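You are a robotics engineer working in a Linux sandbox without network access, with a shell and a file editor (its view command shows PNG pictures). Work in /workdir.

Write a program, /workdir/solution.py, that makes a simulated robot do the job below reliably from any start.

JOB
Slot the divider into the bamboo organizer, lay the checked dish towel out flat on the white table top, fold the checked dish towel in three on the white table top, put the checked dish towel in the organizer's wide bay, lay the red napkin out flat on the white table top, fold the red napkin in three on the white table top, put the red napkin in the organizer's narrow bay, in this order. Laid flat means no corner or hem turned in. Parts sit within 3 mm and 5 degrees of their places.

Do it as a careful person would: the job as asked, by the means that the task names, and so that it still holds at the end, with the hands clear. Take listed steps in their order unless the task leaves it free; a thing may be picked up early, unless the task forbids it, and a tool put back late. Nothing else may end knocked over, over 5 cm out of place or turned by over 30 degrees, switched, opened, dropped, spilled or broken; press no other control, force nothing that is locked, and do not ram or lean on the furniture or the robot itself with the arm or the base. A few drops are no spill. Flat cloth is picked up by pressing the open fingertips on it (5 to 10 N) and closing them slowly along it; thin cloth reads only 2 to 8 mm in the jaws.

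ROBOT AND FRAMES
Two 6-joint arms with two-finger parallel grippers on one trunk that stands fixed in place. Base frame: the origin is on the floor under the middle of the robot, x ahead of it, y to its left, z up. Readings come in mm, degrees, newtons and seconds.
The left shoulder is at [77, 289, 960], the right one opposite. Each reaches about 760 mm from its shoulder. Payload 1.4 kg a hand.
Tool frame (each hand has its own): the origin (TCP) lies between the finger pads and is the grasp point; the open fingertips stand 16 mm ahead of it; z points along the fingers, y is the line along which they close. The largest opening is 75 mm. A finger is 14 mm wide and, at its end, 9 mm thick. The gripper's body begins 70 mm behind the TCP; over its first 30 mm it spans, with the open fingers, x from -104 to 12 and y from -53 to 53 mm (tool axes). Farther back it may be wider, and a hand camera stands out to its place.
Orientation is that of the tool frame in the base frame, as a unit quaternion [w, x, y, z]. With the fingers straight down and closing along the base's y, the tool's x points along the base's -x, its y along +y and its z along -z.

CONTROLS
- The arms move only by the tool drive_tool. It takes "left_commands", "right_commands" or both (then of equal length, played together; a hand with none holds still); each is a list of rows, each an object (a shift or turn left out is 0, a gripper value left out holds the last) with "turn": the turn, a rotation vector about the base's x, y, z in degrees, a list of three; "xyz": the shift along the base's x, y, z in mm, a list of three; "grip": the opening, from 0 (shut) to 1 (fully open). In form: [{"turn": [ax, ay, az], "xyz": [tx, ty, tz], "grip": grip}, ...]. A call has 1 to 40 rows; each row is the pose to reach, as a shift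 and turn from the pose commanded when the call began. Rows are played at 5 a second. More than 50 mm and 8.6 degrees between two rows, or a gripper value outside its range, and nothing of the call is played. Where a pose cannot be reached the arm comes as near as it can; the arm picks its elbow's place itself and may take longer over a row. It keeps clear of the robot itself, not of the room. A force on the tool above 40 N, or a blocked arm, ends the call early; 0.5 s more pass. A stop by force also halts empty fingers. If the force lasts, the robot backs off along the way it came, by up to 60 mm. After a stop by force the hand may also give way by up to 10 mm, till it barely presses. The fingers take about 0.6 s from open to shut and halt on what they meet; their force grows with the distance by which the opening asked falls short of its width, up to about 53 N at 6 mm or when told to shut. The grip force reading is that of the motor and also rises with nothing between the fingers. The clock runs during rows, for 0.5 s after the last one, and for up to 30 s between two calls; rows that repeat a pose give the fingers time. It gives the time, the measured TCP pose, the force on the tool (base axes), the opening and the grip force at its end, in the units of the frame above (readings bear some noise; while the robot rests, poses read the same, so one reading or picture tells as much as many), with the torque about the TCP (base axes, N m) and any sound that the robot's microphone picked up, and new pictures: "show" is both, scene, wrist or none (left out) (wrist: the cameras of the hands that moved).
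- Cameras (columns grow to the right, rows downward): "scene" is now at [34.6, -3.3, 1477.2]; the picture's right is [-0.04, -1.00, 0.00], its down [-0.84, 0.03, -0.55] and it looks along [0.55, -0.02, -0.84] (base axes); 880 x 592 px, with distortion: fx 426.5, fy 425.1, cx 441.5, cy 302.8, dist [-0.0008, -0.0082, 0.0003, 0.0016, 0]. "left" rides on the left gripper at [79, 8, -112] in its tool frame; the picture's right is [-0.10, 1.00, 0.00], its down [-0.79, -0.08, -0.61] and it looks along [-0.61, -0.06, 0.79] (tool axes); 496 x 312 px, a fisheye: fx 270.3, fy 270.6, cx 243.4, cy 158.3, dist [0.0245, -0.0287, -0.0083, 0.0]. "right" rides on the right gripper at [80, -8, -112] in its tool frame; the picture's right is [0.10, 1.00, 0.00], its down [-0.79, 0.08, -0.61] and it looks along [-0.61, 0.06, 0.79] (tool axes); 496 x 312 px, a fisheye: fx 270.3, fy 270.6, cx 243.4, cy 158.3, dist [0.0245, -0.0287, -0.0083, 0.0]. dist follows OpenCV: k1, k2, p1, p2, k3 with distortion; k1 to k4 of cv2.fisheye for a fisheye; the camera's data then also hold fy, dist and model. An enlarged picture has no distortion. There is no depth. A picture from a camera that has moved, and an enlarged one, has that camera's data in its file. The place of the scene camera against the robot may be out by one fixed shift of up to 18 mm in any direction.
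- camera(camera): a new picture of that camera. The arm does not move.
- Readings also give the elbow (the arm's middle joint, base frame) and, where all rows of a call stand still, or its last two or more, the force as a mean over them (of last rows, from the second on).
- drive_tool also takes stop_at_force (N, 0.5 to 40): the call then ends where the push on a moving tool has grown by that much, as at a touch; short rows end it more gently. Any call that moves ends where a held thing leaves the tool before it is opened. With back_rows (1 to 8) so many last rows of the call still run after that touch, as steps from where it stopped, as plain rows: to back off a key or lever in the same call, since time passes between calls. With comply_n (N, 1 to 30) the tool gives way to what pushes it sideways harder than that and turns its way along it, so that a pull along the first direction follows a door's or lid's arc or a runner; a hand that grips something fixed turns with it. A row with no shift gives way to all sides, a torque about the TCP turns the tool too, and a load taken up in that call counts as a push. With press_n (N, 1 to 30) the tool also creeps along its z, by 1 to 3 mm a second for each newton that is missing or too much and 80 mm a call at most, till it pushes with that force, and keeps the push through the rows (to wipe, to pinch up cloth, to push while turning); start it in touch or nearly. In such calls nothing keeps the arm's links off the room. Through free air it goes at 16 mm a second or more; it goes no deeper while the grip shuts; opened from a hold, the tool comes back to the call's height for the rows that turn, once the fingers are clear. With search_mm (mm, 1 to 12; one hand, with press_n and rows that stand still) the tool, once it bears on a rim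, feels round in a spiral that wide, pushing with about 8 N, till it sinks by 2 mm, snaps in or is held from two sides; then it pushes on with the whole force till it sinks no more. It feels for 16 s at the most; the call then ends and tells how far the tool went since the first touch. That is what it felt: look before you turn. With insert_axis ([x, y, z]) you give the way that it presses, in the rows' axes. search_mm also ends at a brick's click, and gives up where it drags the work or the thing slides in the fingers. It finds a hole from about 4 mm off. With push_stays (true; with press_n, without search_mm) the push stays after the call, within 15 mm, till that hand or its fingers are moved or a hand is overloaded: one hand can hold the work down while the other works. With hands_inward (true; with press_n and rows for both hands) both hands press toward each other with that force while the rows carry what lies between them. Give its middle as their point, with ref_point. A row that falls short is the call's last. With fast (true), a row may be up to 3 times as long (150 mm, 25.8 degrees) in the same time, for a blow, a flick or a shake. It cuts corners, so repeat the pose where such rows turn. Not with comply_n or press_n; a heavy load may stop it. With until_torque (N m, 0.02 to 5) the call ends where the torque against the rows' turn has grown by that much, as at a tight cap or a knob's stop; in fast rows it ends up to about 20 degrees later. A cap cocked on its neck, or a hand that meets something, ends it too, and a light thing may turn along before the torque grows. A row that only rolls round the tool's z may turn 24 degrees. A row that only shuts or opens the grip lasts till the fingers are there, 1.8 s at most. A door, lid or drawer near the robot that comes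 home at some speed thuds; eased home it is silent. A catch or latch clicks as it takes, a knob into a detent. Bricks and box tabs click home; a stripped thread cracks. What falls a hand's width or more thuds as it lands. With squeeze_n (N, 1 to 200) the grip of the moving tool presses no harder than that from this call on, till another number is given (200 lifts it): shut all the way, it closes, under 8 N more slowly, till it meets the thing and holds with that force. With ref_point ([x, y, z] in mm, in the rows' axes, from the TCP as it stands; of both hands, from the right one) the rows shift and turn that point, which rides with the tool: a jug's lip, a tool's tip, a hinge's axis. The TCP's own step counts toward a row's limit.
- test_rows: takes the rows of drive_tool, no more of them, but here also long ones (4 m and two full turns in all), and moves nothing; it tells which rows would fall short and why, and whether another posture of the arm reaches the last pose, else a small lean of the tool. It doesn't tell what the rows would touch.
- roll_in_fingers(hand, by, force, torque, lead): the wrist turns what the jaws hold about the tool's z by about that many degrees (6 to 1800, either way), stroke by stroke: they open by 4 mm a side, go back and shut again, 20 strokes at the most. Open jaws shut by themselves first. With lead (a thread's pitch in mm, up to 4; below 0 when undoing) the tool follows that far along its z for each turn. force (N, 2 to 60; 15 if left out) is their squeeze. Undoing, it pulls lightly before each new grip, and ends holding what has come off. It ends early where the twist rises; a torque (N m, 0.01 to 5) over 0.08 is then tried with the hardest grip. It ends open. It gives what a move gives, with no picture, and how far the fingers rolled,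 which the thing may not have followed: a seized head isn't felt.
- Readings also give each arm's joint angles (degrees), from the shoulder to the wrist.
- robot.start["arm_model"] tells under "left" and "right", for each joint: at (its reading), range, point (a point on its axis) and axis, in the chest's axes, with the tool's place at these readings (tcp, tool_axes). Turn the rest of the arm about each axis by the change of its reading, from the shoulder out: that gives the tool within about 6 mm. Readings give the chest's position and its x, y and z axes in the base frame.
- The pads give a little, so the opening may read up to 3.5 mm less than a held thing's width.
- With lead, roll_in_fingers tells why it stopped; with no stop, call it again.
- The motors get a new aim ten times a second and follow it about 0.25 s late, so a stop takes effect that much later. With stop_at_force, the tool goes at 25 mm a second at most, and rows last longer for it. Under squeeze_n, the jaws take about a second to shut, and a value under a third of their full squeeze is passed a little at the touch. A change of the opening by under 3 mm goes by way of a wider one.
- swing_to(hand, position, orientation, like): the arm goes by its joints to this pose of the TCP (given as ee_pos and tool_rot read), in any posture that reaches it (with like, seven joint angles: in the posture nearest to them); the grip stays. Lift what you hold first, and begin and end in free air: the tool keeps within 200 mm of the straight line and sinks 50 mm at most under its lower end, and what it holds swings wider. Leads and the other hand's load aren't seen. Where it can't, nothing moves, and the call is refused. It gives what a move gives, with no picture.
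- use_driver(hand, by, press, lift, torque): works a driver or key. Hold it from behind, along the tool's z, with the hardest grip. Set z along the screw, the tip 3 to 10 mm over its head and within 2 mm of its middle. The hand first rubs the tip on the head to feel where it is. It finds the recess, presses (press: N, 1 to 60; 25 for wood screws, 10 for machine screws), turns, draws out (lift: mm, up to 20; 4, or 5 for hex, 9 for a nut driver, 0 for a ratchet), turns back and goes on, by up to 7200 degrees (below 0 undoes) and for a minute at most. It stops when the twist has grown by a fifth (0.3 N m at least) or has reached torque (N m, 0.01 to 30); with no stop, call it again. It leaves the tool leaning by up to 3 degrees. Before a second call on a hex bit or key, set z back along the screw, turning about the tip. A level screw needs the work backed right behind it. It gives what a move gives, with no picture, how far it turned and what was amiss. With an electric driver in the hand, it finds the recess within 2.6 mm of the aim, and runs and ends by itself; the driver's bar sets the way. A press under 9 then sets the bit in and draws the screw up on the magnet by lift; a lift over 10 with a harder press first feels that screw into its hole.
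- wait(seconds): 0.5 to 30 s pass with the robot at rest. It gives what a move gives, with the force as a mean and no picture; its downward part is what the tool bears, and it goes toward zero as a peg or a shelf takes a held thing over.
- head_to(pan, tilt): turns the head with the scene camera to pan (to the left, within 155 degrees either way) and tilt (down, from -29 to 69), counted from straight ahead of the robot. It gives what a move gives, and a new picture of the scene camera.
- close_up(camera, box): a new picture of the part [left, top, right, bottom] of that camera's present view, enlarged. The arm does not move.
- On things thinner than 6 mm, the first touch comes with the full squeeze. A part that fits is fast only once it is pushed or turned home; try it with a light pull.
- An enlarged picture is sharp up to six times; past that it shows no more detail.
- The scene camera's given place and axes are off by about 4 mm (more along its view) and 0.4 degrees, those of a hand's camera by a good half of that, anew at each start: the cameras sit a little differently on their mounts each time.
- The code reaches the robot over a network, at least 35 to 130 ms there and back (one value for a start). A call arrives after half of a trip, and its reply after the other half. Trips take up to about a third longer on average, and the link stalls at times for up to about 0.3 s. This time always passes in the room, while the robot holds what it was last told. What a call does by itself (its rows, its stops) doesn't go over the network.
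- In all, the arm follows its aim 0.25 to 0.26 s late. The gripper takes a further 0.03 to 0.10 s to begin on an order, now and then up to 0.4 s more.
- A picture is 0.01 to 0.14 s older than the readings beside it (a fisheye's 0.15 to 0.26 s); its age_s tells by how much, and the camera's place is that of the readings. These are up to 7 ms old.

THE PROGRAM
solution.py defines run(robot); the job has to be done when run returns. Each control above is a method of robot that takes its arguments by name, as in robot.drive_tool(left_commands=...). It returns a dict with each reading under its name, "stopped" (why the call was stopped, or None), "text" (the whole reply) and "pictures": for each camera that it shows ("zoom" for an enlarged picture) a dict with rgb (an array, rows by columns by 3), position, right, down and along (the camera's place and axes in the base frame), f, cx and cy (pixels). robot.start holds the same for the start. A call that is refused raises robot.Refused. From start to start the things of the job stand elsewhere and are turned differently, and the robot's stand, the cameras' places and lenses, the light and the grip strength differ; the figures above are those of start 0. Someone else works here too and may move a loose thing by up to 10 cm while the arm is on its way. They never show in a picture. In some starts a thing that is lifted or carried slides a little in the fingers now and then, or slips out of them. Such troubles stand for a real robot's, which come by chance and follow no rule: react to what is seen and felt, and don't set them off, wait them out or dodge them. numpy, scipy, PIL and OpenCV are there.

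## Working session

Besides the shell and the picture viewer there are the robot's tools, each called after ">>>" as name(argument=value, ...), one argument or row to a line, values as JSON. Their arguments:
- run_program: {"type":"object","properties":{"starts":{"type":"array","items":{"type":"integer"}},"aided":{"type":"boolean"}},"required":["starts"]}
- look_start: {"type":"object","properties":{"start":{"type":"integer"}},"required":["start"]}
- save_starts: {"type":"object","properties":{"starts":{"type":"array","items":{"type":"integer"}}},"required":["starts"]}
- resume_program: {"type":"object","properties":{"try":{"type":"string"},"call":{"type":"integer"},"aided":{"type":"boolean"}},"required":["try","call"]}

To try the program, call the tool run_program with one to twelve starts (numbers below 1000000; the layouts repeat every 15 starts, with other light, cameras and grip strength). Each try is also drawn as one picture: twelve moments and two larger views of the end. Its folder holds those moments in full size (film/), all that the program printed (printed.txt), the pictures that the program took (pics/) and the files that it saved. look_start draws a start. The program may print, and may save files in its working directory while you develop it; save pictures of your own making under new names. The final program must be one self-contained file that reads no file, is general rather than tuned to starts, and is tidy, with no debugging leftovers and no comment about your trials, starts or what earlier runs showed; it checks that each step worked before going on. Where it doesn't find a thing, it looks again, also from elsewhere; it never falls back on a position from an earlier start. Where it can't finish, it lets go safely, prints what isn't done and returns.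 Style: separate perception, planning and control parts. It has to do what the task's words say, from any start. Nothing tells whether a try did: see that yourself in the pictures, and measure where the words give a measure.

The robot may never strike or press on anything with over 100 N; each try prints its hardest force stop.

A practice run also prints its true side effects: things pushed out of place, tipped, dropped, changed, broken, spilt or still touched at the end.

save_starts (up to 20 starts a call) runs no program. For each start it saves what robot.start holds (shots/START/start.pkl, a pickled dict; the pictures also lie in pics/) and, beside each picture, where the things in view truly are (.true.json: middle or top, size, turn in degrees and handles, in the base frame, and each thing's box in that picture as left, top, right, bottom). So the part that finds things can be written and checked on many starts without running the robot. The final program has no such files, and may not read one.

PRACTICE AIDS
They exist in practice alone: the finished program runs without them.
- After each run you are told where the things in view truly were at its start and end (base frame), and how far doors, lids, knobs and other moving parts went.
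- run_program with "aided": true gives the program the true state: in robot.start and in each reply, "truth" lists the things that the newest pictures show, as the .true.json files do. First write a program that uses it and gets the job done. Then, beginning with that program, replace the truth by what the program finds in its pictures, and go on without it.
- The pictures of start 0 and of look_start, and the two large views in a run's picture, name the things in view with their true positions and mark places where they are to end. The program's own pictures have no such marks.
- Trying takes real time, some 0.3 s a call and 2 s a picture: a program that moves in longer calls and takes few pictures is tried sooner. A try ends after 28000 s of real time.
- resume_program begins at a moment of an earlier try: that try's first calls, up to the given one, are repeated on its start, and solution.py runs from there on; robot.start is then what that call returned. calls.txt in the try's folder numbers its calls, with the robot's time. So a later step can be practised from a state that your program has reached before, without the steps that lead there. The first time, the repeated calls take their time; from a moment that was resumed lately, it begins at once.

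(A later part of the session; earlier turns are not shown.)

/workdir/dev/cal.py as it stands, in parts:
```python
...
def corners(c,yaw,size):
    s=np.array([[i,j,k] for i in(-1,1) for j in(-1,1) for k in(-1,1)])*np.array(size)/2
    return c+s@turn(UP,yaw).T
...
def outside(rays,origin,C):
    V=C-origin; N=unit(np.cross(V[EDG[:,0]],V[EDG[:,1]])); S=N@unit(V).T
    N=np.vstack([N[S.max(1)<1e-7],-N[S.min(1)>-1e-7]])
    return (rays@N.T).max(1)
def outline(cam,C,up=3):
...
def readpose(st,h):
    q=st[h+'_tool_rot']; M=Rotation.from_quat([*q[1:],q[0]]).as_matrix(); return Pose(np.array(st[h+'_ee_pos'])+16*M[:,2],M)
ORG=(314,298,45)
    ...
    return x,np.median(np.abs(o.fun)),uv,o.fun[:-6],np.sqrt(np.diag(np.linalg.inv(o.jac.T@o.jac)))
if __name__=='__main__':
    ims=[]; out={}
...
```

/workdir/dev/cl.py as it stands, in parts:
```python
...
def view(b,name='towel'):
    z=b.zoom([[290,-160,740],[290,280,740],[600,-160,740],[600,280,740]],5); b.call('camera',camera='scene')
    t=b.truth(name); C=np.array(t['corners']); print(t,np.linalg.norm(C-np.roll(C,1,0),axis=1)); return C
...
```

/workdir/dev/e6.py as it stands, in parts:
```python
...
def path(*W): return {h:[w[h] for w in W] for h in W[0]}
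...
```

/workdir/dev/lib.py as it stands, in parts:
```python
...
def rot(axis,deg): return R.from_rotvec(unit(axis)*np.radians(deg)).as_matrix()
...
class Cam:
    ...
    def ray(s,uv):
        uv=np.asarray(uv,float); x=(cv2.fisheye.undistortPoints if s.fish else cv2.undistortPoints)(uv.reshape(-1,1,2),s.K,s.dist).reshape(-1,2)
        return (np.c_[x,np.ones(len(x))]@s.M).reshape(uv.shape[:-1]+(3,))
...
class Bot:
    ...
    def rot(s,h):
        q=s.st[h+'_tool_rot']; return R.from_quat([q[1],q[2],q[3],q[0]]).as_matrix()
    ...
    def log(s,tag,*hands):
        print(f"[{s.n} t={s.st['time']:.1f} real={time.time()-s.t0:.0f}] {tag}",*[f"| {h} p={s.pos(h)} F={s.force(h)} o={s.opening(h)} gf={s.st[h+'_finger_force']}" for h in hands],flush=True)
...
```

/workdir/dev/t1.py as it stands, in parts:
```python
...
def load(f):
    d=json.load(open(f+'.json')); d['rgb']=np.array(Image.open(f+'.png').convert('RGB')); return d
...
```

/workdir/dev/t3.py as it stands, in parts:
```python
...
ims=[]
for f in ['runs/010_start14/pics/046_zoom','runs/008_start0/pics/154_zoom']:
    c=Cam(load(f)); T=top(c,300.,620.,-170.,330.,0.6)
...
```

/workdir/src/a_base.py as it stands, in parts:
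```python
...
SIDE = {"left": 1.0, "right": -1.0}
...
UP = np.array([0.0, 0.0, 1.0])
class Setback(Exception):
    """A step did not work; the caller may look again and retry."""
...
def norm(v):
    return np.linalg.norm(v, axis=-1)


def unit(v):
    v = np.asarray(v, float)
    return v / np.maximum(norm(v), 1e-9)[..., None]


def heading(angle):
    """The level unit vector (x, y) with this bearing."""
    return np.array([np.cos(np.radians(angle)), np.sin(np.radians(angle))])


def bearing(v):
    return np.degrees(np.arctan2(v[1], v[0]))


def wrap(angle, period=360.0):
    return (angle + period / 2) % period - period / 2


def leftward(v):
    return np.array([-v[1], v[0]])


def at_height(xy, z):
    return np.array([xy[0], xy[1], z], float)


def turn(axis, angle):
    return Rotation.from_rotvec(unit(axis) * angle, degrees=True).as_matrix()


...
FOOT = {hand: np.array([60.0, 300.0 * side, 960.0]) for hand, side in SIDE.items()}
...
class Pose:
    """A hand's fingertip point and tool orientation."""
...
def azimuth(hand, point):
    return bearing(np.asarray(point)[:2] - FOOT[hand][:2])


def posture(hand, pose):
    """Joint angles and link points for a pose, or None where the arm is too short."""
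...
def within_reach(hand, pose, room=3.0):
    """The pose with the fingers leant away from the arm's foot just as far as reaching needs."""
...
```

View /workdir/dev/s.png

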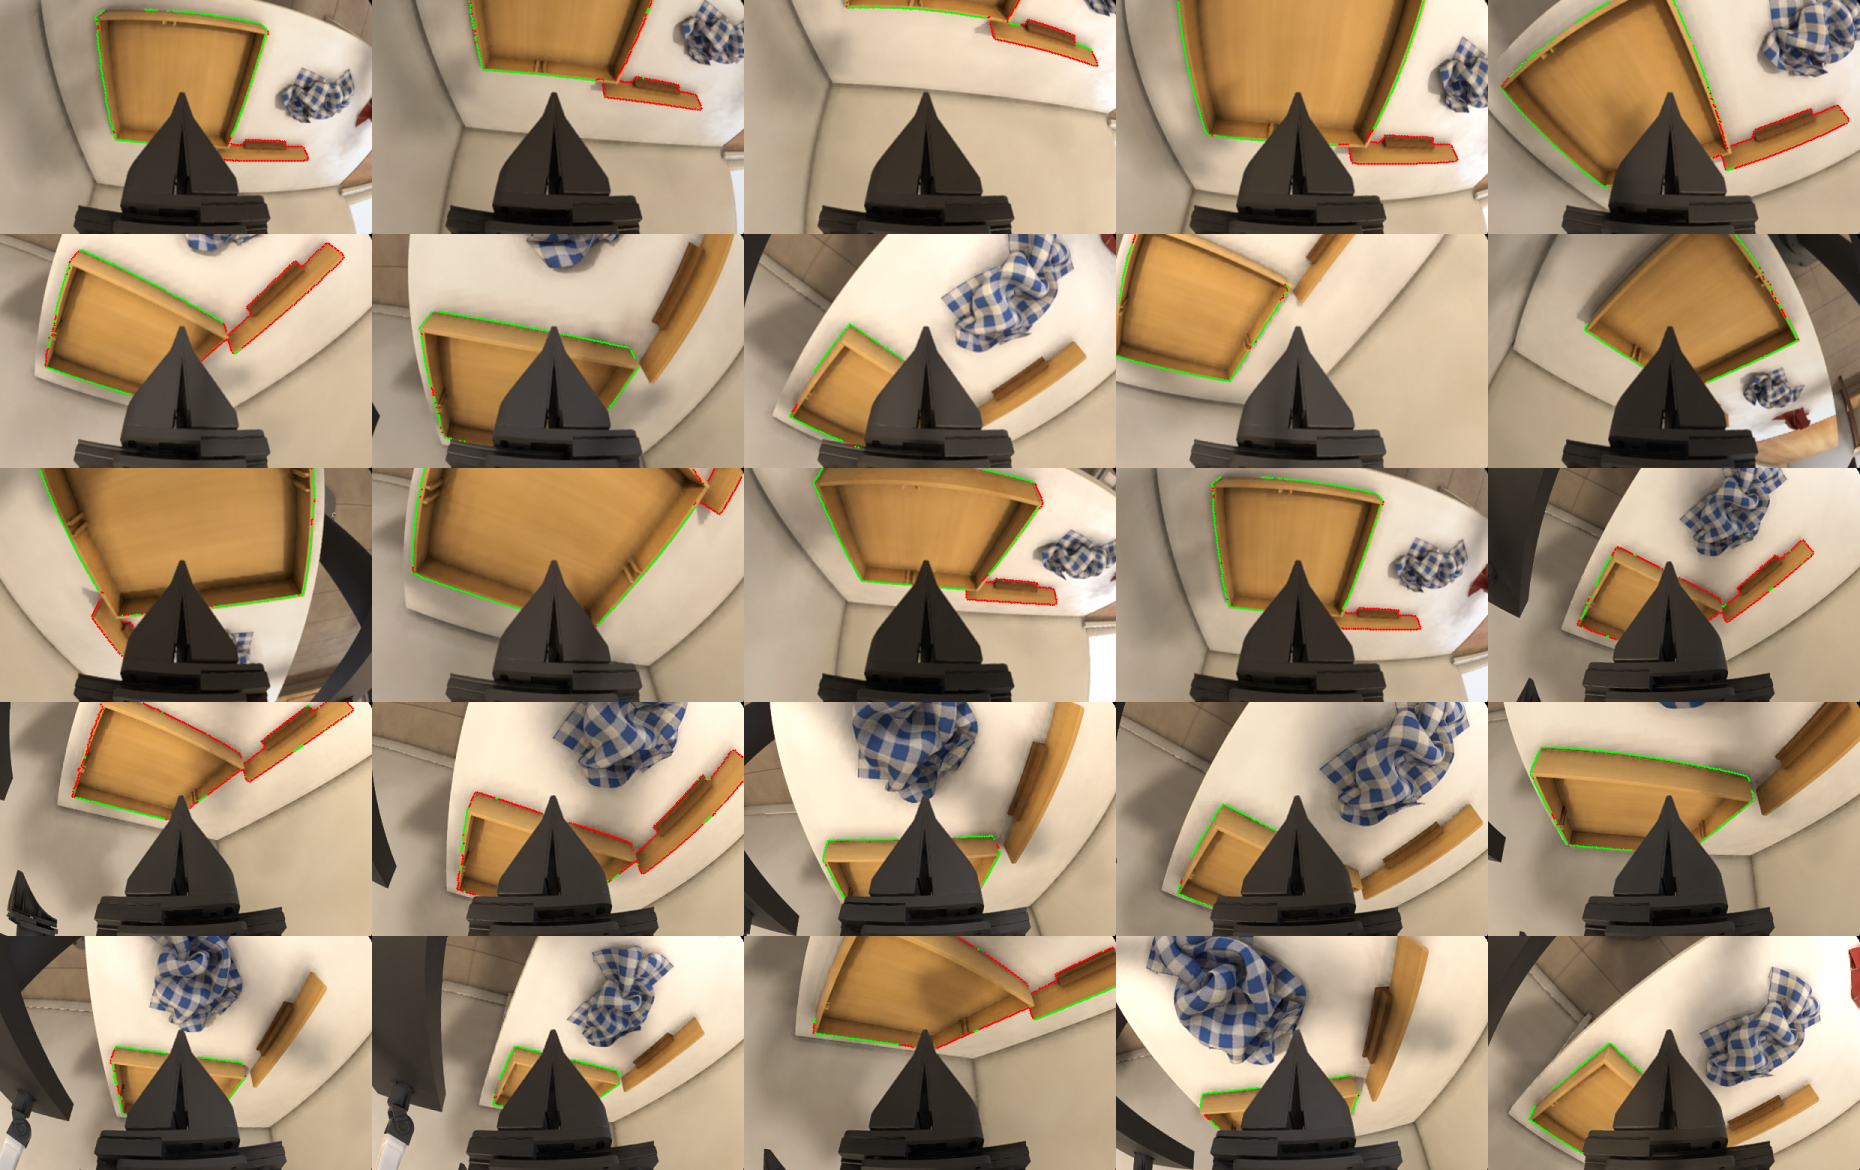

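```bash
cd /workdir; cat > dev/cal2.py <<'E'
from cal import *
def axes(hand,p):
    ang,(sh,el,cr,kn,wr,fr)=posture(hand,p); sw=azimuth(hand,wr); ac=at_height(heading(sw+90),0)
    return [(FOOT[hand],UP),(sh,ac),(el,ac),(kn,ac),(wr,fr),(wr,p.rot[:,2])]
def basis(hand,p,mode):
    A=axes(hand,p); J=np.array([np.r_[np.cross(a,p.tip-o)*np.pi/180,a] for o,a in A]).T; S=[1.5,1.5,1.5,3,3,2]
    if 'g' in mode:
        ang,(sh,el,cr,kn,wr,fr)=posture(hand,p); ms=[((sh+el)/2,1.2,1),((cr+kn)/2,1.0,2),(wr,0.8,3),(p.tcp+p.rot@[-44,0,-100],0.8,5)]
        g=np.zeros(6)
        for c,m,k in ms:
            for j in range(1,k+1): g[j]+=np.cross(c-A[j][0],[0,0,-m*9.81e-3])@A[j][1]
        J=np.c_[J,J[:,1]*g[1],J[:,2]*g[2],J[:,3]*g[3]+J[:,4]*g[4]]; S+=[0.1,0.1,0.5]
    if 'c' in mode:
        J=np.c_[J,np.vstack([p.rot,np.zeros((3,3))]),np.vstack([np.zeros((3,3)),p.rot])]; S+=[1.5]*3+[0.3]*3
    return J,np.array(S,float)
C=corners(np.array([485,-322,762.5]),0,ORG)
def resid(v,x):
    M=Rotation.from_rotvec(x[3:],degrees=True).as_matrix(); return outside(v['rays']@M.T,v['p'].tip+x[:3]+M@(v['o']-v['p'].tip),C)*270
for k in (14,0,6):
    rec=pickle.load(open(f'runs/011_start{k}/rec.pkl','rb'))
    for h in SIDE:
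        V=[]
        for r in rec:
            if r['tag']=='view' and r['hand']==h:
                cam=Cam(r['pic']); uv=outline(cam,C); v=dict(p=readpose(r['st'],h),o=cam.p,rays=unit(cam.ray(uv))); v['rays']=v['rays'][np.abs(resid(v,np.zeros(6)))<30]; V.append(v)
        for mode in ('','c','cg'):
            for v in V: v['J'],S=basis(h,v['p'],mode)
            t=np.zeros(len(S))
            for s in (6,2,0.6):
                def f(t):
                    r=np.concatenate([resid(v,v['J']@t) for v in V]); return np.r_[np.sign(r)*np.sqrt(np.log1p((r/s)**2))*0.3,t/S]
                t=optimize.least_squares(f,t,x_scale=S).x
            print(k,h,mode,t.round(2).tolist(),'med px',np.round([np.median(np.abs(resid(v,v['J']@t))) for v in V],1))
            if mode=='cg' and k!=6:
              for v in V:
                x0=v['J']@t
                def f(x):
                    r=resid(v,x0+x); return np.r_[np.sign(r)*np.sqrt(np.log1p((r/.6)**2))*0.5,x[:3]/3,x[3:]/0.6]
                if h=='right': print('    ',x0,optimize.least_squares(f,np.zeros(6)).x)
E
cd dev; ln -sf ../runs runs; ln -sf ../src src; time python3 cal2.py; cd ..
```

```text
14 left  [0.43, 1.14, -0.86, 2.67, 0.83, -0.09] med px [1.1 1.1 1.1 0.4 2.  0.6 0.9 0.5 1.9 0.5 1.1 0.8]
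14 left c [0.74, 1.37, -0.79, 2.55, 0.17, 0.65, -3.87, 1.97, -0.05, -0.24, 0.26, -0.05] med px [1.  0.6 1.1 0.4 1.2 0.3 0.3 1.1 0.6 0.6 1.  0.6]
14 left cg [0.64, 1.92, -1.06, 2.73, 0.49, 0.62, -0.05, -0.01, 0.47, -4.02, 1.72, 2.31, -0.09, -0.18, -0.04] med px [0.8 0.4 0.5 0.7 1.3 0.2 0.3 0.5 0.3 0.7 0.6 0.5]
14 right  [0.37, -0.73, 0.65, -3.1, -0.09, 0.8] med px [1.1 2.4 0.6 1.2 1.1 0.5 0.4 1.8 7.3 1.8 4.9 1.7 4.6 1.1]
14 right c [-0.08, -0.38, 0.19, -2.99, 0.42, -0.13, 2.76, -2.64, -1.64, -0.34, -0.44, 0.08] med px [0.5 1.4 0.4 1.7 0.8 0.6 0.5 1.6 7.2 3.3 6.2 0.8 3.  0.4]
14 right cg [0.29, -5.45, 3.71, -5.67, -0.25, 0.18, 0.3, 0.14, -0.46, 1.62, 0.44, -2.92, -0.39, -0.25, -0.01] med px [0.4 1.1 0.3 0.8 1.2 0.7 0.5 1.3 4.4 0.5 1.3 1.7 1.8 0.3]
     [ 4.3  0.8 -2.1 -0.2 -5.   0.1] [ 1.1 -0.5  2.   0.1  0.3  0.1]
     [ 6.3  1.3  2.  -0.  -4.5  0.2] [-1.9 -0.4  2.9 -0.3 -0.1 -0.1]
     [ 8.9  1.8  3.6  0.  -4.   0.2] [-0.2  0.2  0.2  0.1 -0.  -0. ]
     [ 5.6  1.5 -2.4 -0.  -3.8  0.1] [-1.3  0.2  0.1  0.  -0.9  0. ]
     [ 3.6  3.2 -1.2  0.7 -4.4  0.1] [ 0.9 -0.3 -1.   0.1 -0.5  0.2]
     [ 7.6  7.5  0.5  1.3 -3.8  0.2] [-3.9 -0.5  1.5  0.3 -0.2 -0.2]
     [ 5.8  5.4  0.   0.7 -3.7  0.1] [-0.8 -0.   0.5  0.2 -0.3 -0.2]
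     [ 2.8  5.3  0.9  2.1 -3.9  0.1] [ 0.7  5.7 -1.  -0.1 -0.3 -0.1]
     [11.1  5.9  4.3  0.6 -4.1  0. ] [ 1.2  4.8 12.7 -0.3 -2.  -0.6]
     [ 4.7 -2.3  0.6 -1.3 -3.7  0.2] [ 0.1 -3.6  0.1  0.2 -0.   0.9]
     [ 5.3  0.3 -0.3  0.3 -3.3  0.1] [-2.1  4.8 -0.2  0.5 -0.5  0.6]
     [ 6.6  2.1 -1.4 -0.8 -3.9  0.1] [-1.5 -3.6 -1.5 -0.3 -0.2  0.3]
     [ 3.9  0.5  2.  -0.3 -6.2  0.2] [ 0.4 -0.7  4.8 -0.1  1.3 -0.2]
     [ 4.2  0.7 -2.1 -0.2 -5.   0.1] [ 1.1 -1.1  1.7  0.2  0.3  0. ]
0 left  [1.99, 0.23, 0.11, 2.54, -2.16, -5.95] med px [0.5 0.7 1.1 0.7 2.7 0.6 0.9 1.  0.8 1.8 1.6 0.5]
0 left c [1.61, 0.24, 0.94, 1.8, -2.25, -5.56, -1.7, 3.13, -2.76, -0.53, -0.18, -0.22] med px [0.5 0.3 0.5 0.5 1.8 0.3 0.4 0.7 0.4 0.8 0.6 0.2]
0 left cg [1.47, -0.32, 0.44, 1.93, -2.0, -5.74, 0.03, 0.09, 0.17, -1.73, 3.26, -0.79, -0.59, -0.31, -0.23] med px [0.3 0.3 0.3 0.6 1.9 0.2 0.3 0.5 0.3 0.9 0.3 0.4]
0 right  [0.3, -0.23, -0.06, -0.8, -0.56, 0.84] med px [0.7 0.6 0.3 0.6 0.6 0.5 0.4 0.2 0.5 0.4 1.4 1.6 0.5 0.8]
0 right c [0.23, -0.0, -0.08, -0.86, -0.43, 0.81, 1.05, 0.25, 0.07, 0.11, -0.59, 0.01] med px [0.7 0.3 0.2 0.5 0.5 0.5 0.3 0.7 0.3 0.8 0.4 1.2 0.7 0.5]
0 right cg [0.39, -1.72, 1.07, -1.67, -0.55, 0.86, 0.09, 0.04, 0.08, -0.3, 0.03, 0.28, 0.12, -0.32, 0.02] med px [0.6 0.4 0.3 0.5 0.6 0.4 0.3 0.5 0.6 0.6 0.3 0.8 0.3 0.5]
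     [ 2.1  0.7 -1.  -0.8 -1.8 -0.5] [ 1.  -1.6  2.9  0.4  0.3 -0.1]
     [ 2.6  1.4  0.6 -0.5 -1.6 -0.6] [-2.1 -0.3  2.4 -0.3  0.1 -0.2]
     [ 3.2  2.2  1.3 -0.3 -1.4 -0.7] [-2.4 -1.6  4.8 -0.1  0.1 -0.3]
     [ 2.7  1.5 -0.9 -0.7 -1.5 -0.5] [-2.1  0.3  0.7  0.1 -0.4  0.1]
     [ 2.1  1.4 -0.9 -0.5 -1.6 -0.5] [ 0.3 -1.2 -1.8 -0.1 -0.2  0.3]
     [ 2.8  2.4  0.1 -0.2 -1.5 -0.5] [ 0.1 -1.3  0.8  0.3 -0.1 -0.3]
     [ 2.3  1.8 -0.5 -0.5 -1.2 -0.5] [ 0.2 -0.6 -0.8  0.1 -0.1 -0.1]
     [ 1.6  1.8 -0.4 -0.  -1.5 -0.5] [ 1.   0.8 -0.1  0.  -0.1 -0.3]
     [ 3.4  2.3  0.9 -0.4 -1.2 -0.7] [-2.  -0.9  2.2  0.1 -0.3 -0. ]
     [ 2.1  0.6  0.2 -0.8 -1.3 -0.5] [-1.1 -3.4  1.2  0.2  0.2  0.4]
     [ 1.9  1.7  0.  -0.2 -1.4 -0.5] [-0.8  1.8 -1.   0.  -0.3  0.3]
     [ 2.9  0.7 -0.9 -1.1 -1.1 -0.5] [-0.1 -0.2 -1.   0.2  0.3  0.1]
     [ 2.   0.4  0.3 -0.4 -2.  -0.7] [-0.4 -0.5  2.7  0.2  0.5  0.1]
     [ 2.1  0.7 -1.1 -0.8 -1.8 -0.5] [ 0.6 -1.6  2.5  0.5  0.3 -0.1]
6 left  [-0.2, 1.31, -1.65, 3.36, 3.16, -1.57] med px [0.6 0.8 0.5 1.3 4.1 0.3 3.  0.3 3.5 1.9 1.8 0.7]
6 left c [0.41, 1.09, 0.02, 2.08, 1.51, -0.61, -4.82, 2.36, -1.46, -0.68, 0.4, -0.09] med px [0.5 0.4 0.9 2.  2.4 0.3 0.8 0.5 0.5 0.9 0.9 0.5]
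6 left cg [0.3, 1.52, -1.15, 2.54, 1.86, -0.68, -0.03, 0.11, 0.37, -5.31, 2.47, 1.14, -0.6, -0.09, -0.09] med px [0.2 0.3 0.3 2.2 2.7 0.2 0.7 0.2 0.4 0.9 0.3 0.6]
6 right  [-0.68, -0.09, -0.71, 2.64, 1.03, 0.97] med px [0.5 0.8 1.1 0.9 1.5 1.9 1.2 3.  1.8 1.5 0.4 3.1 1.9 0.5]
6 right c [-0.37, 0.59, -0.58, 2.13, 0.36, 1.62, -1.12, 3.66, -2.58, -0.08, -0.21, -0.08] med px [0.4 0.4 0.4 0.3 1.3 1.3 0.4 1.7 0.6 1.5 3.9 2.4 2.2 0.3]
6 right cg [-0.12, 2.65, -3.32, 3.39, 0.37, 1.54, -0.11, 0.14, 0.62, -2.88, 0.01, 0.6, -0.42, -0.45, 0.03] med px [0.6 0.5 0.3 0.5 0.6 0.9 0.4 1.6 1.1 0.7 0.8 1.4 0.5 0.5]
real	0m28.204s
user	0m51.429s
sys	0m0.423s
```

```bash
cd /workdir; cat >> src/a_base.py <<'E'


class ArmErrors:
    """How a hand's true pose, in the frame that the scene camera measures in, differs from its reading.

    The model is an offset for each joint, a shift of the whole arm and a shift of the hand.
    """
    SPREAD = np.array([1.0, 1.0, 1.0, 3.0, 2.0, 3.0, 10.0, 10.0, 10.0, 2.0, 2.0, 2.0])

    def __init__(self, hand):
        self.hand = hand
        self.values = np.zeros(len(self.SPREAD))
        self.trim = np.zeros(3)
        self.roll = 0.0

    def effects(self, pose):
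        """The shift and turn of the fingertips for a unit of each model value."""
        shoulder, elbow, _, knuckle, wrist, front = posture(self.hand, within_reach(self.hand, pose, -20))[1]
        across = at_height(heading(azimuth(self.hand, wrist) + 90), 0)
        joints = [(FOOT[self.hand], UP), (shoulder, across), (elbow, across), (knuckle, across),
                  (wrist, front), (wrist, pose.rot[:, 2])]
        turning = [np.r_[np.radians(np.cross(axis, pose.tip - point)), axis] for point, axis in joints]
        return np.c_[np.transpose(turning), np.eye(6, 3), np.eye(6, 3) @ pose.rot]

    def correct(self, pose, sign=1.0):
        """The true pose for a reading; with sign -1, the reading for a true pose."""
        error = self.effects(pose) @ self.values + np.r_[self.trim, self.roll * pose.rot[:, 0]]
        return displaced(pose, sign * error)


def displaced(pose, error):
    return Pose(pose.tip + error[:3], Rotation.from_rotvec(error[3:], degrees=True).as_matrix() @ pose.rot)
E
cat > src/b_see.py <<'E'


# ---------------------------------------------------------------------------------------------
# The things of the job
# ---------------------------------------------------------------------------------------------

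ORGANIZER_SIZE = np.array([314.0, 298.0, 45.0])
ORGANIZER_WALL, ORGANIZER_FLOOR, SLOT_OFFSET = 7.0, 4.0, 23.0
DIVIDER_SIZE = np.array([298.0, 8.0, 52.0])
REST_SIZE = np.array([140.0, 44.0, 22.0])
REST_FLOOR = 6.0


@dataclass(frozen=True)
class Cloth:
    name: str
    length: float
    width: float
    checked: bool


TOWEL = Cloth("checked dish towel", 384.0, 256.0, True)
NAPKIN = Cloth("red napkin", 270.0, 270.0, False)


@dataclass
class Box:
    centre: np.ndarray
    rot: np.ndarray
    size: np.ndarray

    SIGNS = np.array([[i, j, k] for i in (-1, 1) for j in (-1, 1) for k in (-1, 1)])
    EDGES = np.array([(a, b) for a, b in combinations(range(8), 2) if a ^ b in (1, 2, 4)])

    @classmethod
    def standing(cls, xy, foot, yaw, size):
        return cls(at_height(xy, foot + size[2] / 2), turn(UP, yaw), size)

    @property
    def yaw(self):
        return bearing(self.rot[:, 0])

    @property
    def foot(self):
        return self.centre[2] - self.size[2] / 2

    def point(self, local):
        return self.centre + np.asarray(local, float) @ self.rot.T

    def corners(self):
        return self.point(self.SIGNS * self.size / 2)

    def outside(self, origin, rays):
        """The angle (radians) by which each ray from the origin passes outside the box's silhouette."""
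        corners = unit(self.corners() - origin)
        planes = unit(np.cross(corners[self.EDGES[:, 0]], corners[self.EDGES[:, 1]]))
        sides = planes @ corners.T
        planes = np.vstack([planes[sides.max(1) < 1e-7], -planes[sides.min(1) > -1e-7]])
        return (rays @ planes.T).max(1)


# ---------------------------------------------------------------------------------------------
# Perception
# ---------------------------------------------------------------------------------------------

class Picture:
    """A camera's picture with its optics, and its colours measured against the white table."""

    def __init__(self, data):
        self.origin = np.array(data["position"], float)
        self.axes = np.array([data["right"], data["down"], data["along"]], float)
        self.focal = data["f"]
        self.matrix = np.array([[data["f"], 0, data["cx"]], [0, data.get("fy", data["f"]), data["cy"]], [0, 0, 1.0]])
        self.distortion = np.array(data.get("dist", np.zeros(5)), float)
        self.lens = cv2.fisheye if data.get("model") == "fisheye" else cv2
        self.rgb = cv2.GaussianBlur(np.asarray(data["rgb"], np.float32), (0, 0), 0.8)
        logs = np.log(self.rgb + 4)
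        blue = logs[..., 2][self.rgb.max(2) < 250]
        low, high = np.percentile(blue, [85, 97])
        logs -= np.median(logs[(logs[..., 2] >= low) & (logs[..., 2] <= high)], axis=0)
        self.warm, self.red, self.light = logs[..., 0] - logs[..., 2], logs[..., 0] - logs[..., 1], logs.mean(2)

    def remount(self, read, true):
        """Put a hand's camera where it is with the hand at `true` rather than at `read`."""
        change = true.rot @ read.rot.T
        self.origin = true.tip + change @ (self.origin - read.tip)
        self.axes = self.axes @ change.T
        return self

    def project(self, points):
        local = ((np.reshape(points, (-1, 3)) - self.origin) @ self.axes.T)
        local[:, 2] = np.maximum(local[:, 2], 1e-3)
        pixels = self.lens.projectPoints(local[:, None], np.zeros(3), np.zeros(3), self.matrix, self.distortion)[0]
        return pixels.reshape(np.shape(points)[:-1] + (2,))

    def rays(self, pixels):
        flat = self.lens.undistortPoints(np.array(pixels, float).reshape(-1, 1, 2), self.matrix, self.distortion)[:, 0]
        return unit(np.c_[flat, np.ones(len(flat))] @ self.axes)

    @staticmethod
    def sample(layer, pixels):
        return ndimage.map_coordinates(layer, [pixels[..., 1], pixels[..., 0]], order=1, cval=np.nan)

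    def wood(self):
        return (self.warm > 0.45) & (self.red < 0.62 * self.warm) & (self.light > -1.9)


class TopView:
    """A picture redrawn as seen from above on a level plane: rows run along x, columns along y."""

    def __init__(self, picture, low, high, level, step=1.0):
        self.low, self.step = np.floor(np.asarray(low, float)[:2]), step
        xs, ys = (np.arange(self.low[i], high[i], step) for i in (0, 1))
        self.points = np.dstack(np.meshgrid(xs, ys, indexing="ij") + (np.full((len(xs), len(ys)), level),))
        pixels = picture.project(self.points)
        layers = [picture.sample(layer, pixels) for layer in (picture.warm, picture.red, picture.light)]
        self.seen = np.isfinite(layers[0])
        self.warm, self.red, self.light = (np.nan_to_num(layer).astype(np.float32) for layer in layers)
        self.wood = (self.warm > 0.45) & (self.red < 0.62 * self.warm) & (self.light > -1.9)

    def disc(self, radius):
        size = 2 * int(round(radius / self.step)) + 1
        return cv2.getStructuringElement(cv2.MORPH_ELLIPSE, (size, size))

    def morph(self, mask, operation, radius):
        pad = int(radius / self.step) + 2
        done = cv2.morphologyEx(np.pad(mask, pad).astype(np.uint8), operation, self.disc(radius))
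        return done[pad:-pad, pad:-pad] > 0

    def outlines(self, mask, least_area):
        """Counter-clockwise outlines of the mask's patches, the largest first."""
        found = cv2.findContours(mask.astype(np.uint8), cv2.RETR_EXTERNAL, cv2.CHAIN_APPROX_NONE)[0]
        lines = [self.low + self.step * contour[:, 0, ::-1] for contour in found]
        lines = [line if area(line) > 0 else line[::-1] for line in lines if abs(area(line)) >= least_area]
        return sorted(lines, key=area, reverse=True)

    def dye(self, cloth):
        """From 0 to 1, how strongly each cell shows the cloth's colour."""
        return np.clip(-self.warm / 0.6 if cloth.checked else (self.red - 0.55 * np.clip(self.warm, 0, 0.9)) / 0.5, 0, 1)

    def cloth_mask(self, cloth):
        dye = self.dye(cloth)
        if not cloth.checked:
            return self.morph(self.morph(dye > 0.5, cv2.MORPH_CLOSE, 4), cv2.MORPH_OPEN, 1)
        blue = self.morph((dye > 0.75) & (self.light < -0.5), cv2.MORPH_OPEN, 1)
        tinged = (dye > 0.22) & (self.light < -0.2) & self.morph(blue, cv2.MORPH_DILATE, 20)
        return self.morph(self.morph(tinged, cv2.MORPH_CLOSE, 13), cv2.MORPH_OPEN, 1)


def area(line):
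    return 0.5 * np.sum(line[:, 0] * np.roll(line[:, 1], -1) - line[:, 1] * np.roll(line[:, 0], -1))


def least_rectangle(points):
    """Centre, side lengths (the longer first) and bearing of the longer side."""
    centre, sides, angle = cv2.minAreaRect(np.asarray(points, np.float32))
    return np.array(centre), np.sort(sides)[::-1], wrap(angle + (0 if sides[0] >= sides[1] else 90), 180)


def robust_fit(misses, guess, spread, scales):
    """The values near `guess` that make most of `misses(values)` small."""
    values = guess = np.asarray(guess, float)
    for scale in scales:
        def cost(trial):
            miss = misses(trial) / scale
            return np.r_[0.5 * np.sign(miss) * np.sqrt(np.log1p(miss ** 2)), (trial - guess) / spread]
        values = optimize.least_squares(cost, values, x_scale=spread, xtol=1e-4, ftol=1e-4, max_nfev=30).x
    return values


def wood_edge_rays(picture):
    """Rays through the edges where wood stands against the white table."""
    wood = picture.wood()
    found = cv2.findContours(wood.astype(np.uint8), cv2.RETR_LIST, cv2.CHAIN_APPROX_NONE)[0]
    cells = np.vstack([np.zeros((1, 2), int)] + [contour[::3, 0] for contour in found if len(contour) > 30])
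    slope = np.gradient(cv2.GaussianBlur(wood.astype(np.float32), (0, 0), 2.5))
    outward = -unit(np.c_[slope[1][cells[:, 1], cells[:, 0]], slope[0][cells[:, 1], cells[:, 0]]])
    steps = np.linspace(-4, 4, 17)
    across = cells[:, None] + outward[:, None] * steps[:, None]
    blue, warm, light = (picture.sample(layer, across) for layer in (picture.rgb[..., 2], picture.warm, picture.light))
    clear = np.isfinite(blue).all(1) & (np.abs(warm[:, -1]) < 0.3) & (light[:, -1] > -1.0) & (blue[:, -1] > 1.5 * blue[:, 0])
    clear[0] = False
    rise = np.clip(np.diff(blue[clear]), 0, None) ** 3
    offset = rise @ (steps[1:] + steps[:-1]) / 2 / rise.sum(1)
    return picture.rays(cells[clear] + outward[clear] * offset[:, None]) if clear.any() else np.zeros((0, 3))


def fit_boxes(picture, boxes_for, guess, spread, gate):
    """Fit boxes to the wood's outline; gives the values and the length of outline (mm) that agrees.

    Only edges within `gate` mm of the first guess's silhouette count.
    """
    rays = wood_edge_rays(picture)
    distance = norm(boxes_for(guess)[0].centre - picture.origin)

    def misses(values):
        return distance * np.min([box.outside(picture.origin, rays) for box in boxes_for(values)], axis=0)

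    rays = rays[np.abs(misses(guess)) < gate]
    if len(rays) < 20:
        return np.asarray(guess, float), 0.0
    values = robust_fit(misses, guess, np.asarray(spread, float), (gate / 3, 2.0, 0.7))
    return values, np.sum(np.abs(misses(values)) < 1.5) * 3 * distance / picture.focal


def fit_arm_errors(errors, views, organizer):
    """Set an arm's error model from (read pose, hand picture) views of the organizer."""
    sights = []
    for pose, picture in views:
        rays = wood_edge_rays(picture)
        near = np.abs(organizer.outside(picture.origin, rays)) < 0.16
        sights.append((pose, errors.effects(pose), (picture.origin - pose.tip) @ pose.rot, rays[near] @ pose.rot))

    def misses(values):
        angles = []
        for pose, effects, origin, rays in sights:
            true = displaced(pose, effects @ values)
            angles.append(organizer.outside(true.tip + true.rot @ origin, rays @ true.rot.T))
        return np.degrees(np.concatenate(angles))

    values = robust_fit(misses, np.zeros(len(errors.SPREAD)), errors.SPREAD, (2.0, 0.7, 0.3))
    agreeing = np.sum(np.abs(misses(values)) < 0.4)
    if agreeing < 150:
        raise Setback(f"the {errors.hand} hand's camera does not see enough of the organizer")
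    errors.values = values


@dataclass
class Corner:
    point: np.ndarray
    outward: np.ndarray
    edges: tuple
    flaw: float
    place: float


def resampled(line):
    """A closed outline, lightly smoothed, with a point every mm."""
    line = ndimage.gaussian_filter1d(line.astype(float), 1.0, axis=0, mode="wrap")
    run = np.r_[0, np.cumsum(norm(np.roll(line, -1, 0) - line))]
    marks = np.arange(0, run[-1], 1.0)
    return np.c_[tuple(np.interp(marks, run, np.r_[line[:, i], line[0, i]]) for i in (0, 1))]


def find_corners(line, reach=30):
    """Places where two straight stretches of the outline meet at about a right angle."""
    before, after = unit(np.roll(line, 20, 0) - line), unit(np.roll(line, -20, 0) - line)
    convex = after[:, 0] * before[:, 1] - after[:, 1] * before[:, 0] > 0
    bend = np.where(convex, 180 - np.degrees(np.arccos(np.clip(np.sum(before * after, 1), -1, 1))), 0)
    corners = []
    for i in np.nonzero((bend > 45) & (bend == ndimage.maximum_filter1d(bend, 31, mode="wrap")))[0]:
        middles, edges, wobble = [], [], 0.0
        for way in (-1, 1):
            stretch = line[(i + way * np.arange(5, reach)) % len(line)]
            middles.append(stretch.mean(0))
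            along = np.linalg.svd(stretch - middles[-1], full_matrices=False)[2][0]
            edges.append(along * np.sign(along @ (stretch[-1] - stretch[0])))
            wobble += np.std((stretch - middles[-1]) @ leftward(along))
        angle = np.degrees(np.arccos(np.clip(edges[0] @ edges[1], -1, 1)))
        if not 40 < angle < 135:
            continue
        point = middles[0] + edges[0] * np.linalg.solve(np.c_[edges[0], -edges[1]], middles[1] - middles[0])[0]
        blunt = norm(line - point).min()
        flaw = abs(angle - 90) / 12 + wobble / 1.2 + max(blunt - 2, 0) / 2.5
        corners.append(Corner(point if blunt < 5 else line[i], -unit(edges[0] + edges[1]), tuple(edges), flaw, i / len(line)))
    return corners


class Sighting:
    """A cloth as the scene camera sees it."""

    def __init__(self, cloth, view, line):
        self.cloth, self.view = cloth, view
        self.line = resampled(line)
        self.area = area(self.line)
        self.cover = self.area / (cloth.length * cloth.width)
        self.centre, self.sides, self.yaw = least_rectangle(self.line)
        self.corners = find_corners(self.line)

    def depth(self, point):
        """How far inside the outline a point lies; negative outside."""
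        return cv2.pointPolygonTest(self.line.astype(np.float32), tuple(map(float, point[:2])), True)


def hidden_by_fingers(points, origin, pose, opening):
    """Which points the hand's own fingers hide from its camera."""
    eye, local = (origin - pose.tip) @ pose.rot, (points - pose.tip) @ pose.rot
    share = (eye[0] - 4) / np.maximum(eye[0] - local[..., 0], 1e-3)
    crossing = eye + (local - eye) * share[..., None]
    height, aside = -crossing[..., 2], np.abs(crossing[..., 1])
    return (height > 55) | ((height > -4) & (aside < opening / 2 + 9 + 0.6 * height))


def match_views(sighting, picture, pose, opening, spot, level, reach=24):
    """By how much the hand's camera sees the cloth round `spot` shifted, and how well it matches."""
    half = 60
    close = TopView(picture, np.floor(spot) - half, np.floor(spot) + half + 0.5, level)
    usable = close.seen & ~hidden_by_fingers(close.points, picture.origin, pose, opening)
    weight = (usable * np.exp(-norm(close.points[..., :2] - spot) ** 2 / (2 * 30.0 ** 2))).astype(np.float32)
    weight /= max(weight.sum(), 1e-6)
    patch = cv2.GaussianBlur(close.dye(sighting.cloth), (0, 0), 1.5)
    patch -= np.sum(weight * patch)
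    first = np.round(close.low - sighting.view.low).astype(int) - reach
    size = 2 * (half + reach) + 1
    known = cv2.warpAffine(cv2.GaussianBlur(sighting.view.dye(sighting.cloth), (0, 0), 1.5),
                           np.array([[1.0, 0, -first[1]], [0, 1.0, -first[0]]]), (size, size))
    mean, square, product = (cv2.matchTemplate(a, b, cv2.TM_CCORR)
                             for a, b in ((known, weight), (known ** 2, weight), (known, weight * patch)))
    likeness = product / np.sqrt((square - mean ** 2 + 1e-3) * (np.sum(weight * patch ** 2) + 1e-3))
    shifts = reach - np.dstack(np.mgrid[:2 * reach + 1, :2 * reach + 1])
    best = np.unravel_index(np.argmax(likeness - 0.06 * (norm(shifts) / reach) ** 2), likeness.shape)
    return shifts[best].astype(float), float(likeness[best])
E
cat > dev/t6.py <<'E'
import sys,pickle,time,glob; sys.path[:0]=['dev','src']
from PIL import Image
import json
exec(open('src/a_base.py').read()+open('src/b_see.py').read())
np.set_printoptions(precision=1,suppress=True,linewidth=200)
def load(f):
    d=json.load(open(f+'.json')); d['rgb']=np.array(Image.open(f+'.png').convert('RGB')); return d
def draw(pic,s,scale=1.0):
    v=s.view; px=pic.project(v.points).astype(np.float32); im=cv2.remap(pic.rgb,px[...,0],px[...,1],cv2.INTER_LINEAR).astype(np.uint8)[::-1,::-1].copy()
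    H,W=im.shape[:2]; P=lambda p:(int(round(W-1-(p[1]-v.low[1]))),int(round(H-1-(p[0]-v.low[0]))))
    for p in s.line[::2]: cv2.circle(im,P(p),0,(0,255,0),-1)
    for c in s.corners:
        cv2.circle(im,P(c.point),4,(255,0,255),1); cv2.putText(im,f'{c.flaw:.1f}',P(c.point+c.outward*14+[0,10]),0,0.45,(255,0,0),1)
    return im
def sheet(ims,cols,out='dev/s.png'):
    h=max(i.shape[0] for i in ims); w=max(i.shape[1] for i in ims); S=np.zeros((h*((len(ims)+cols-1)//cols),w*cols,3),np.uint8)
    for k,i in enumerate(ims): S[k//cols*h:k//cols*h+i.shape[0],k%cols*w:k%cols*w+i.shape[1]]=i
    Image.fromarray(S).save(out)
if __name__=='__main__':
    ims=[]
    for k,z in ((14,746.4),(0,748.3),(6,737.3)):
        rec=pickle.load(open(f'runs/011_start{k}/rec.pkl','rb')); pic=Picture(rec[2]['pic'])
        for c,lo,hi in ((TOWEL,(320,-140),(640,250)),(NAPKIN,(330,200),(650,500))):
            v=TopView(pic,lo,hi,z+1); s=Sighting(c,v,v.outlines(v.cloth_mask(c),1000)[0]); ims.append(draw(pic,s))
    for f,z in (('runs/010_start14/pics/046_zoom',746),('runs/008_start0/pics/154_zoom',748),('runs/010_start3/pics/044_zoom',740),('runs/010_start3/pics/082_zoom',740),('runs/010_start3/pics/004_zoom',740),('runs/010_start11/pics/004_zoom',740)):
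        pic=Picture(load(f)); v=TopView(pic,(310,-130),(640,320),z+1); s=Sighting(TOWEL,v,v.outlines(v.cloth_mask(TOWEL),1000)[0]); ims.append(draw(pic,s)); print(s.cover,s.sides)
    sheet(ims,4)
E
time python3 dev/t6.py
```

```text
0.9508278176375206 [388.5 272.9]
0.809095006771743 [371.  259.1]
0.4731013013612077 [347.8 192.2]
0.3651820291135552 [382.  129.5]
0.29779110864817954 [248.9 171.4]
0.293246343461627 [247.5 169.7]
real	0m5.990s
user	0m6.471s
sys	0m1.831s
```

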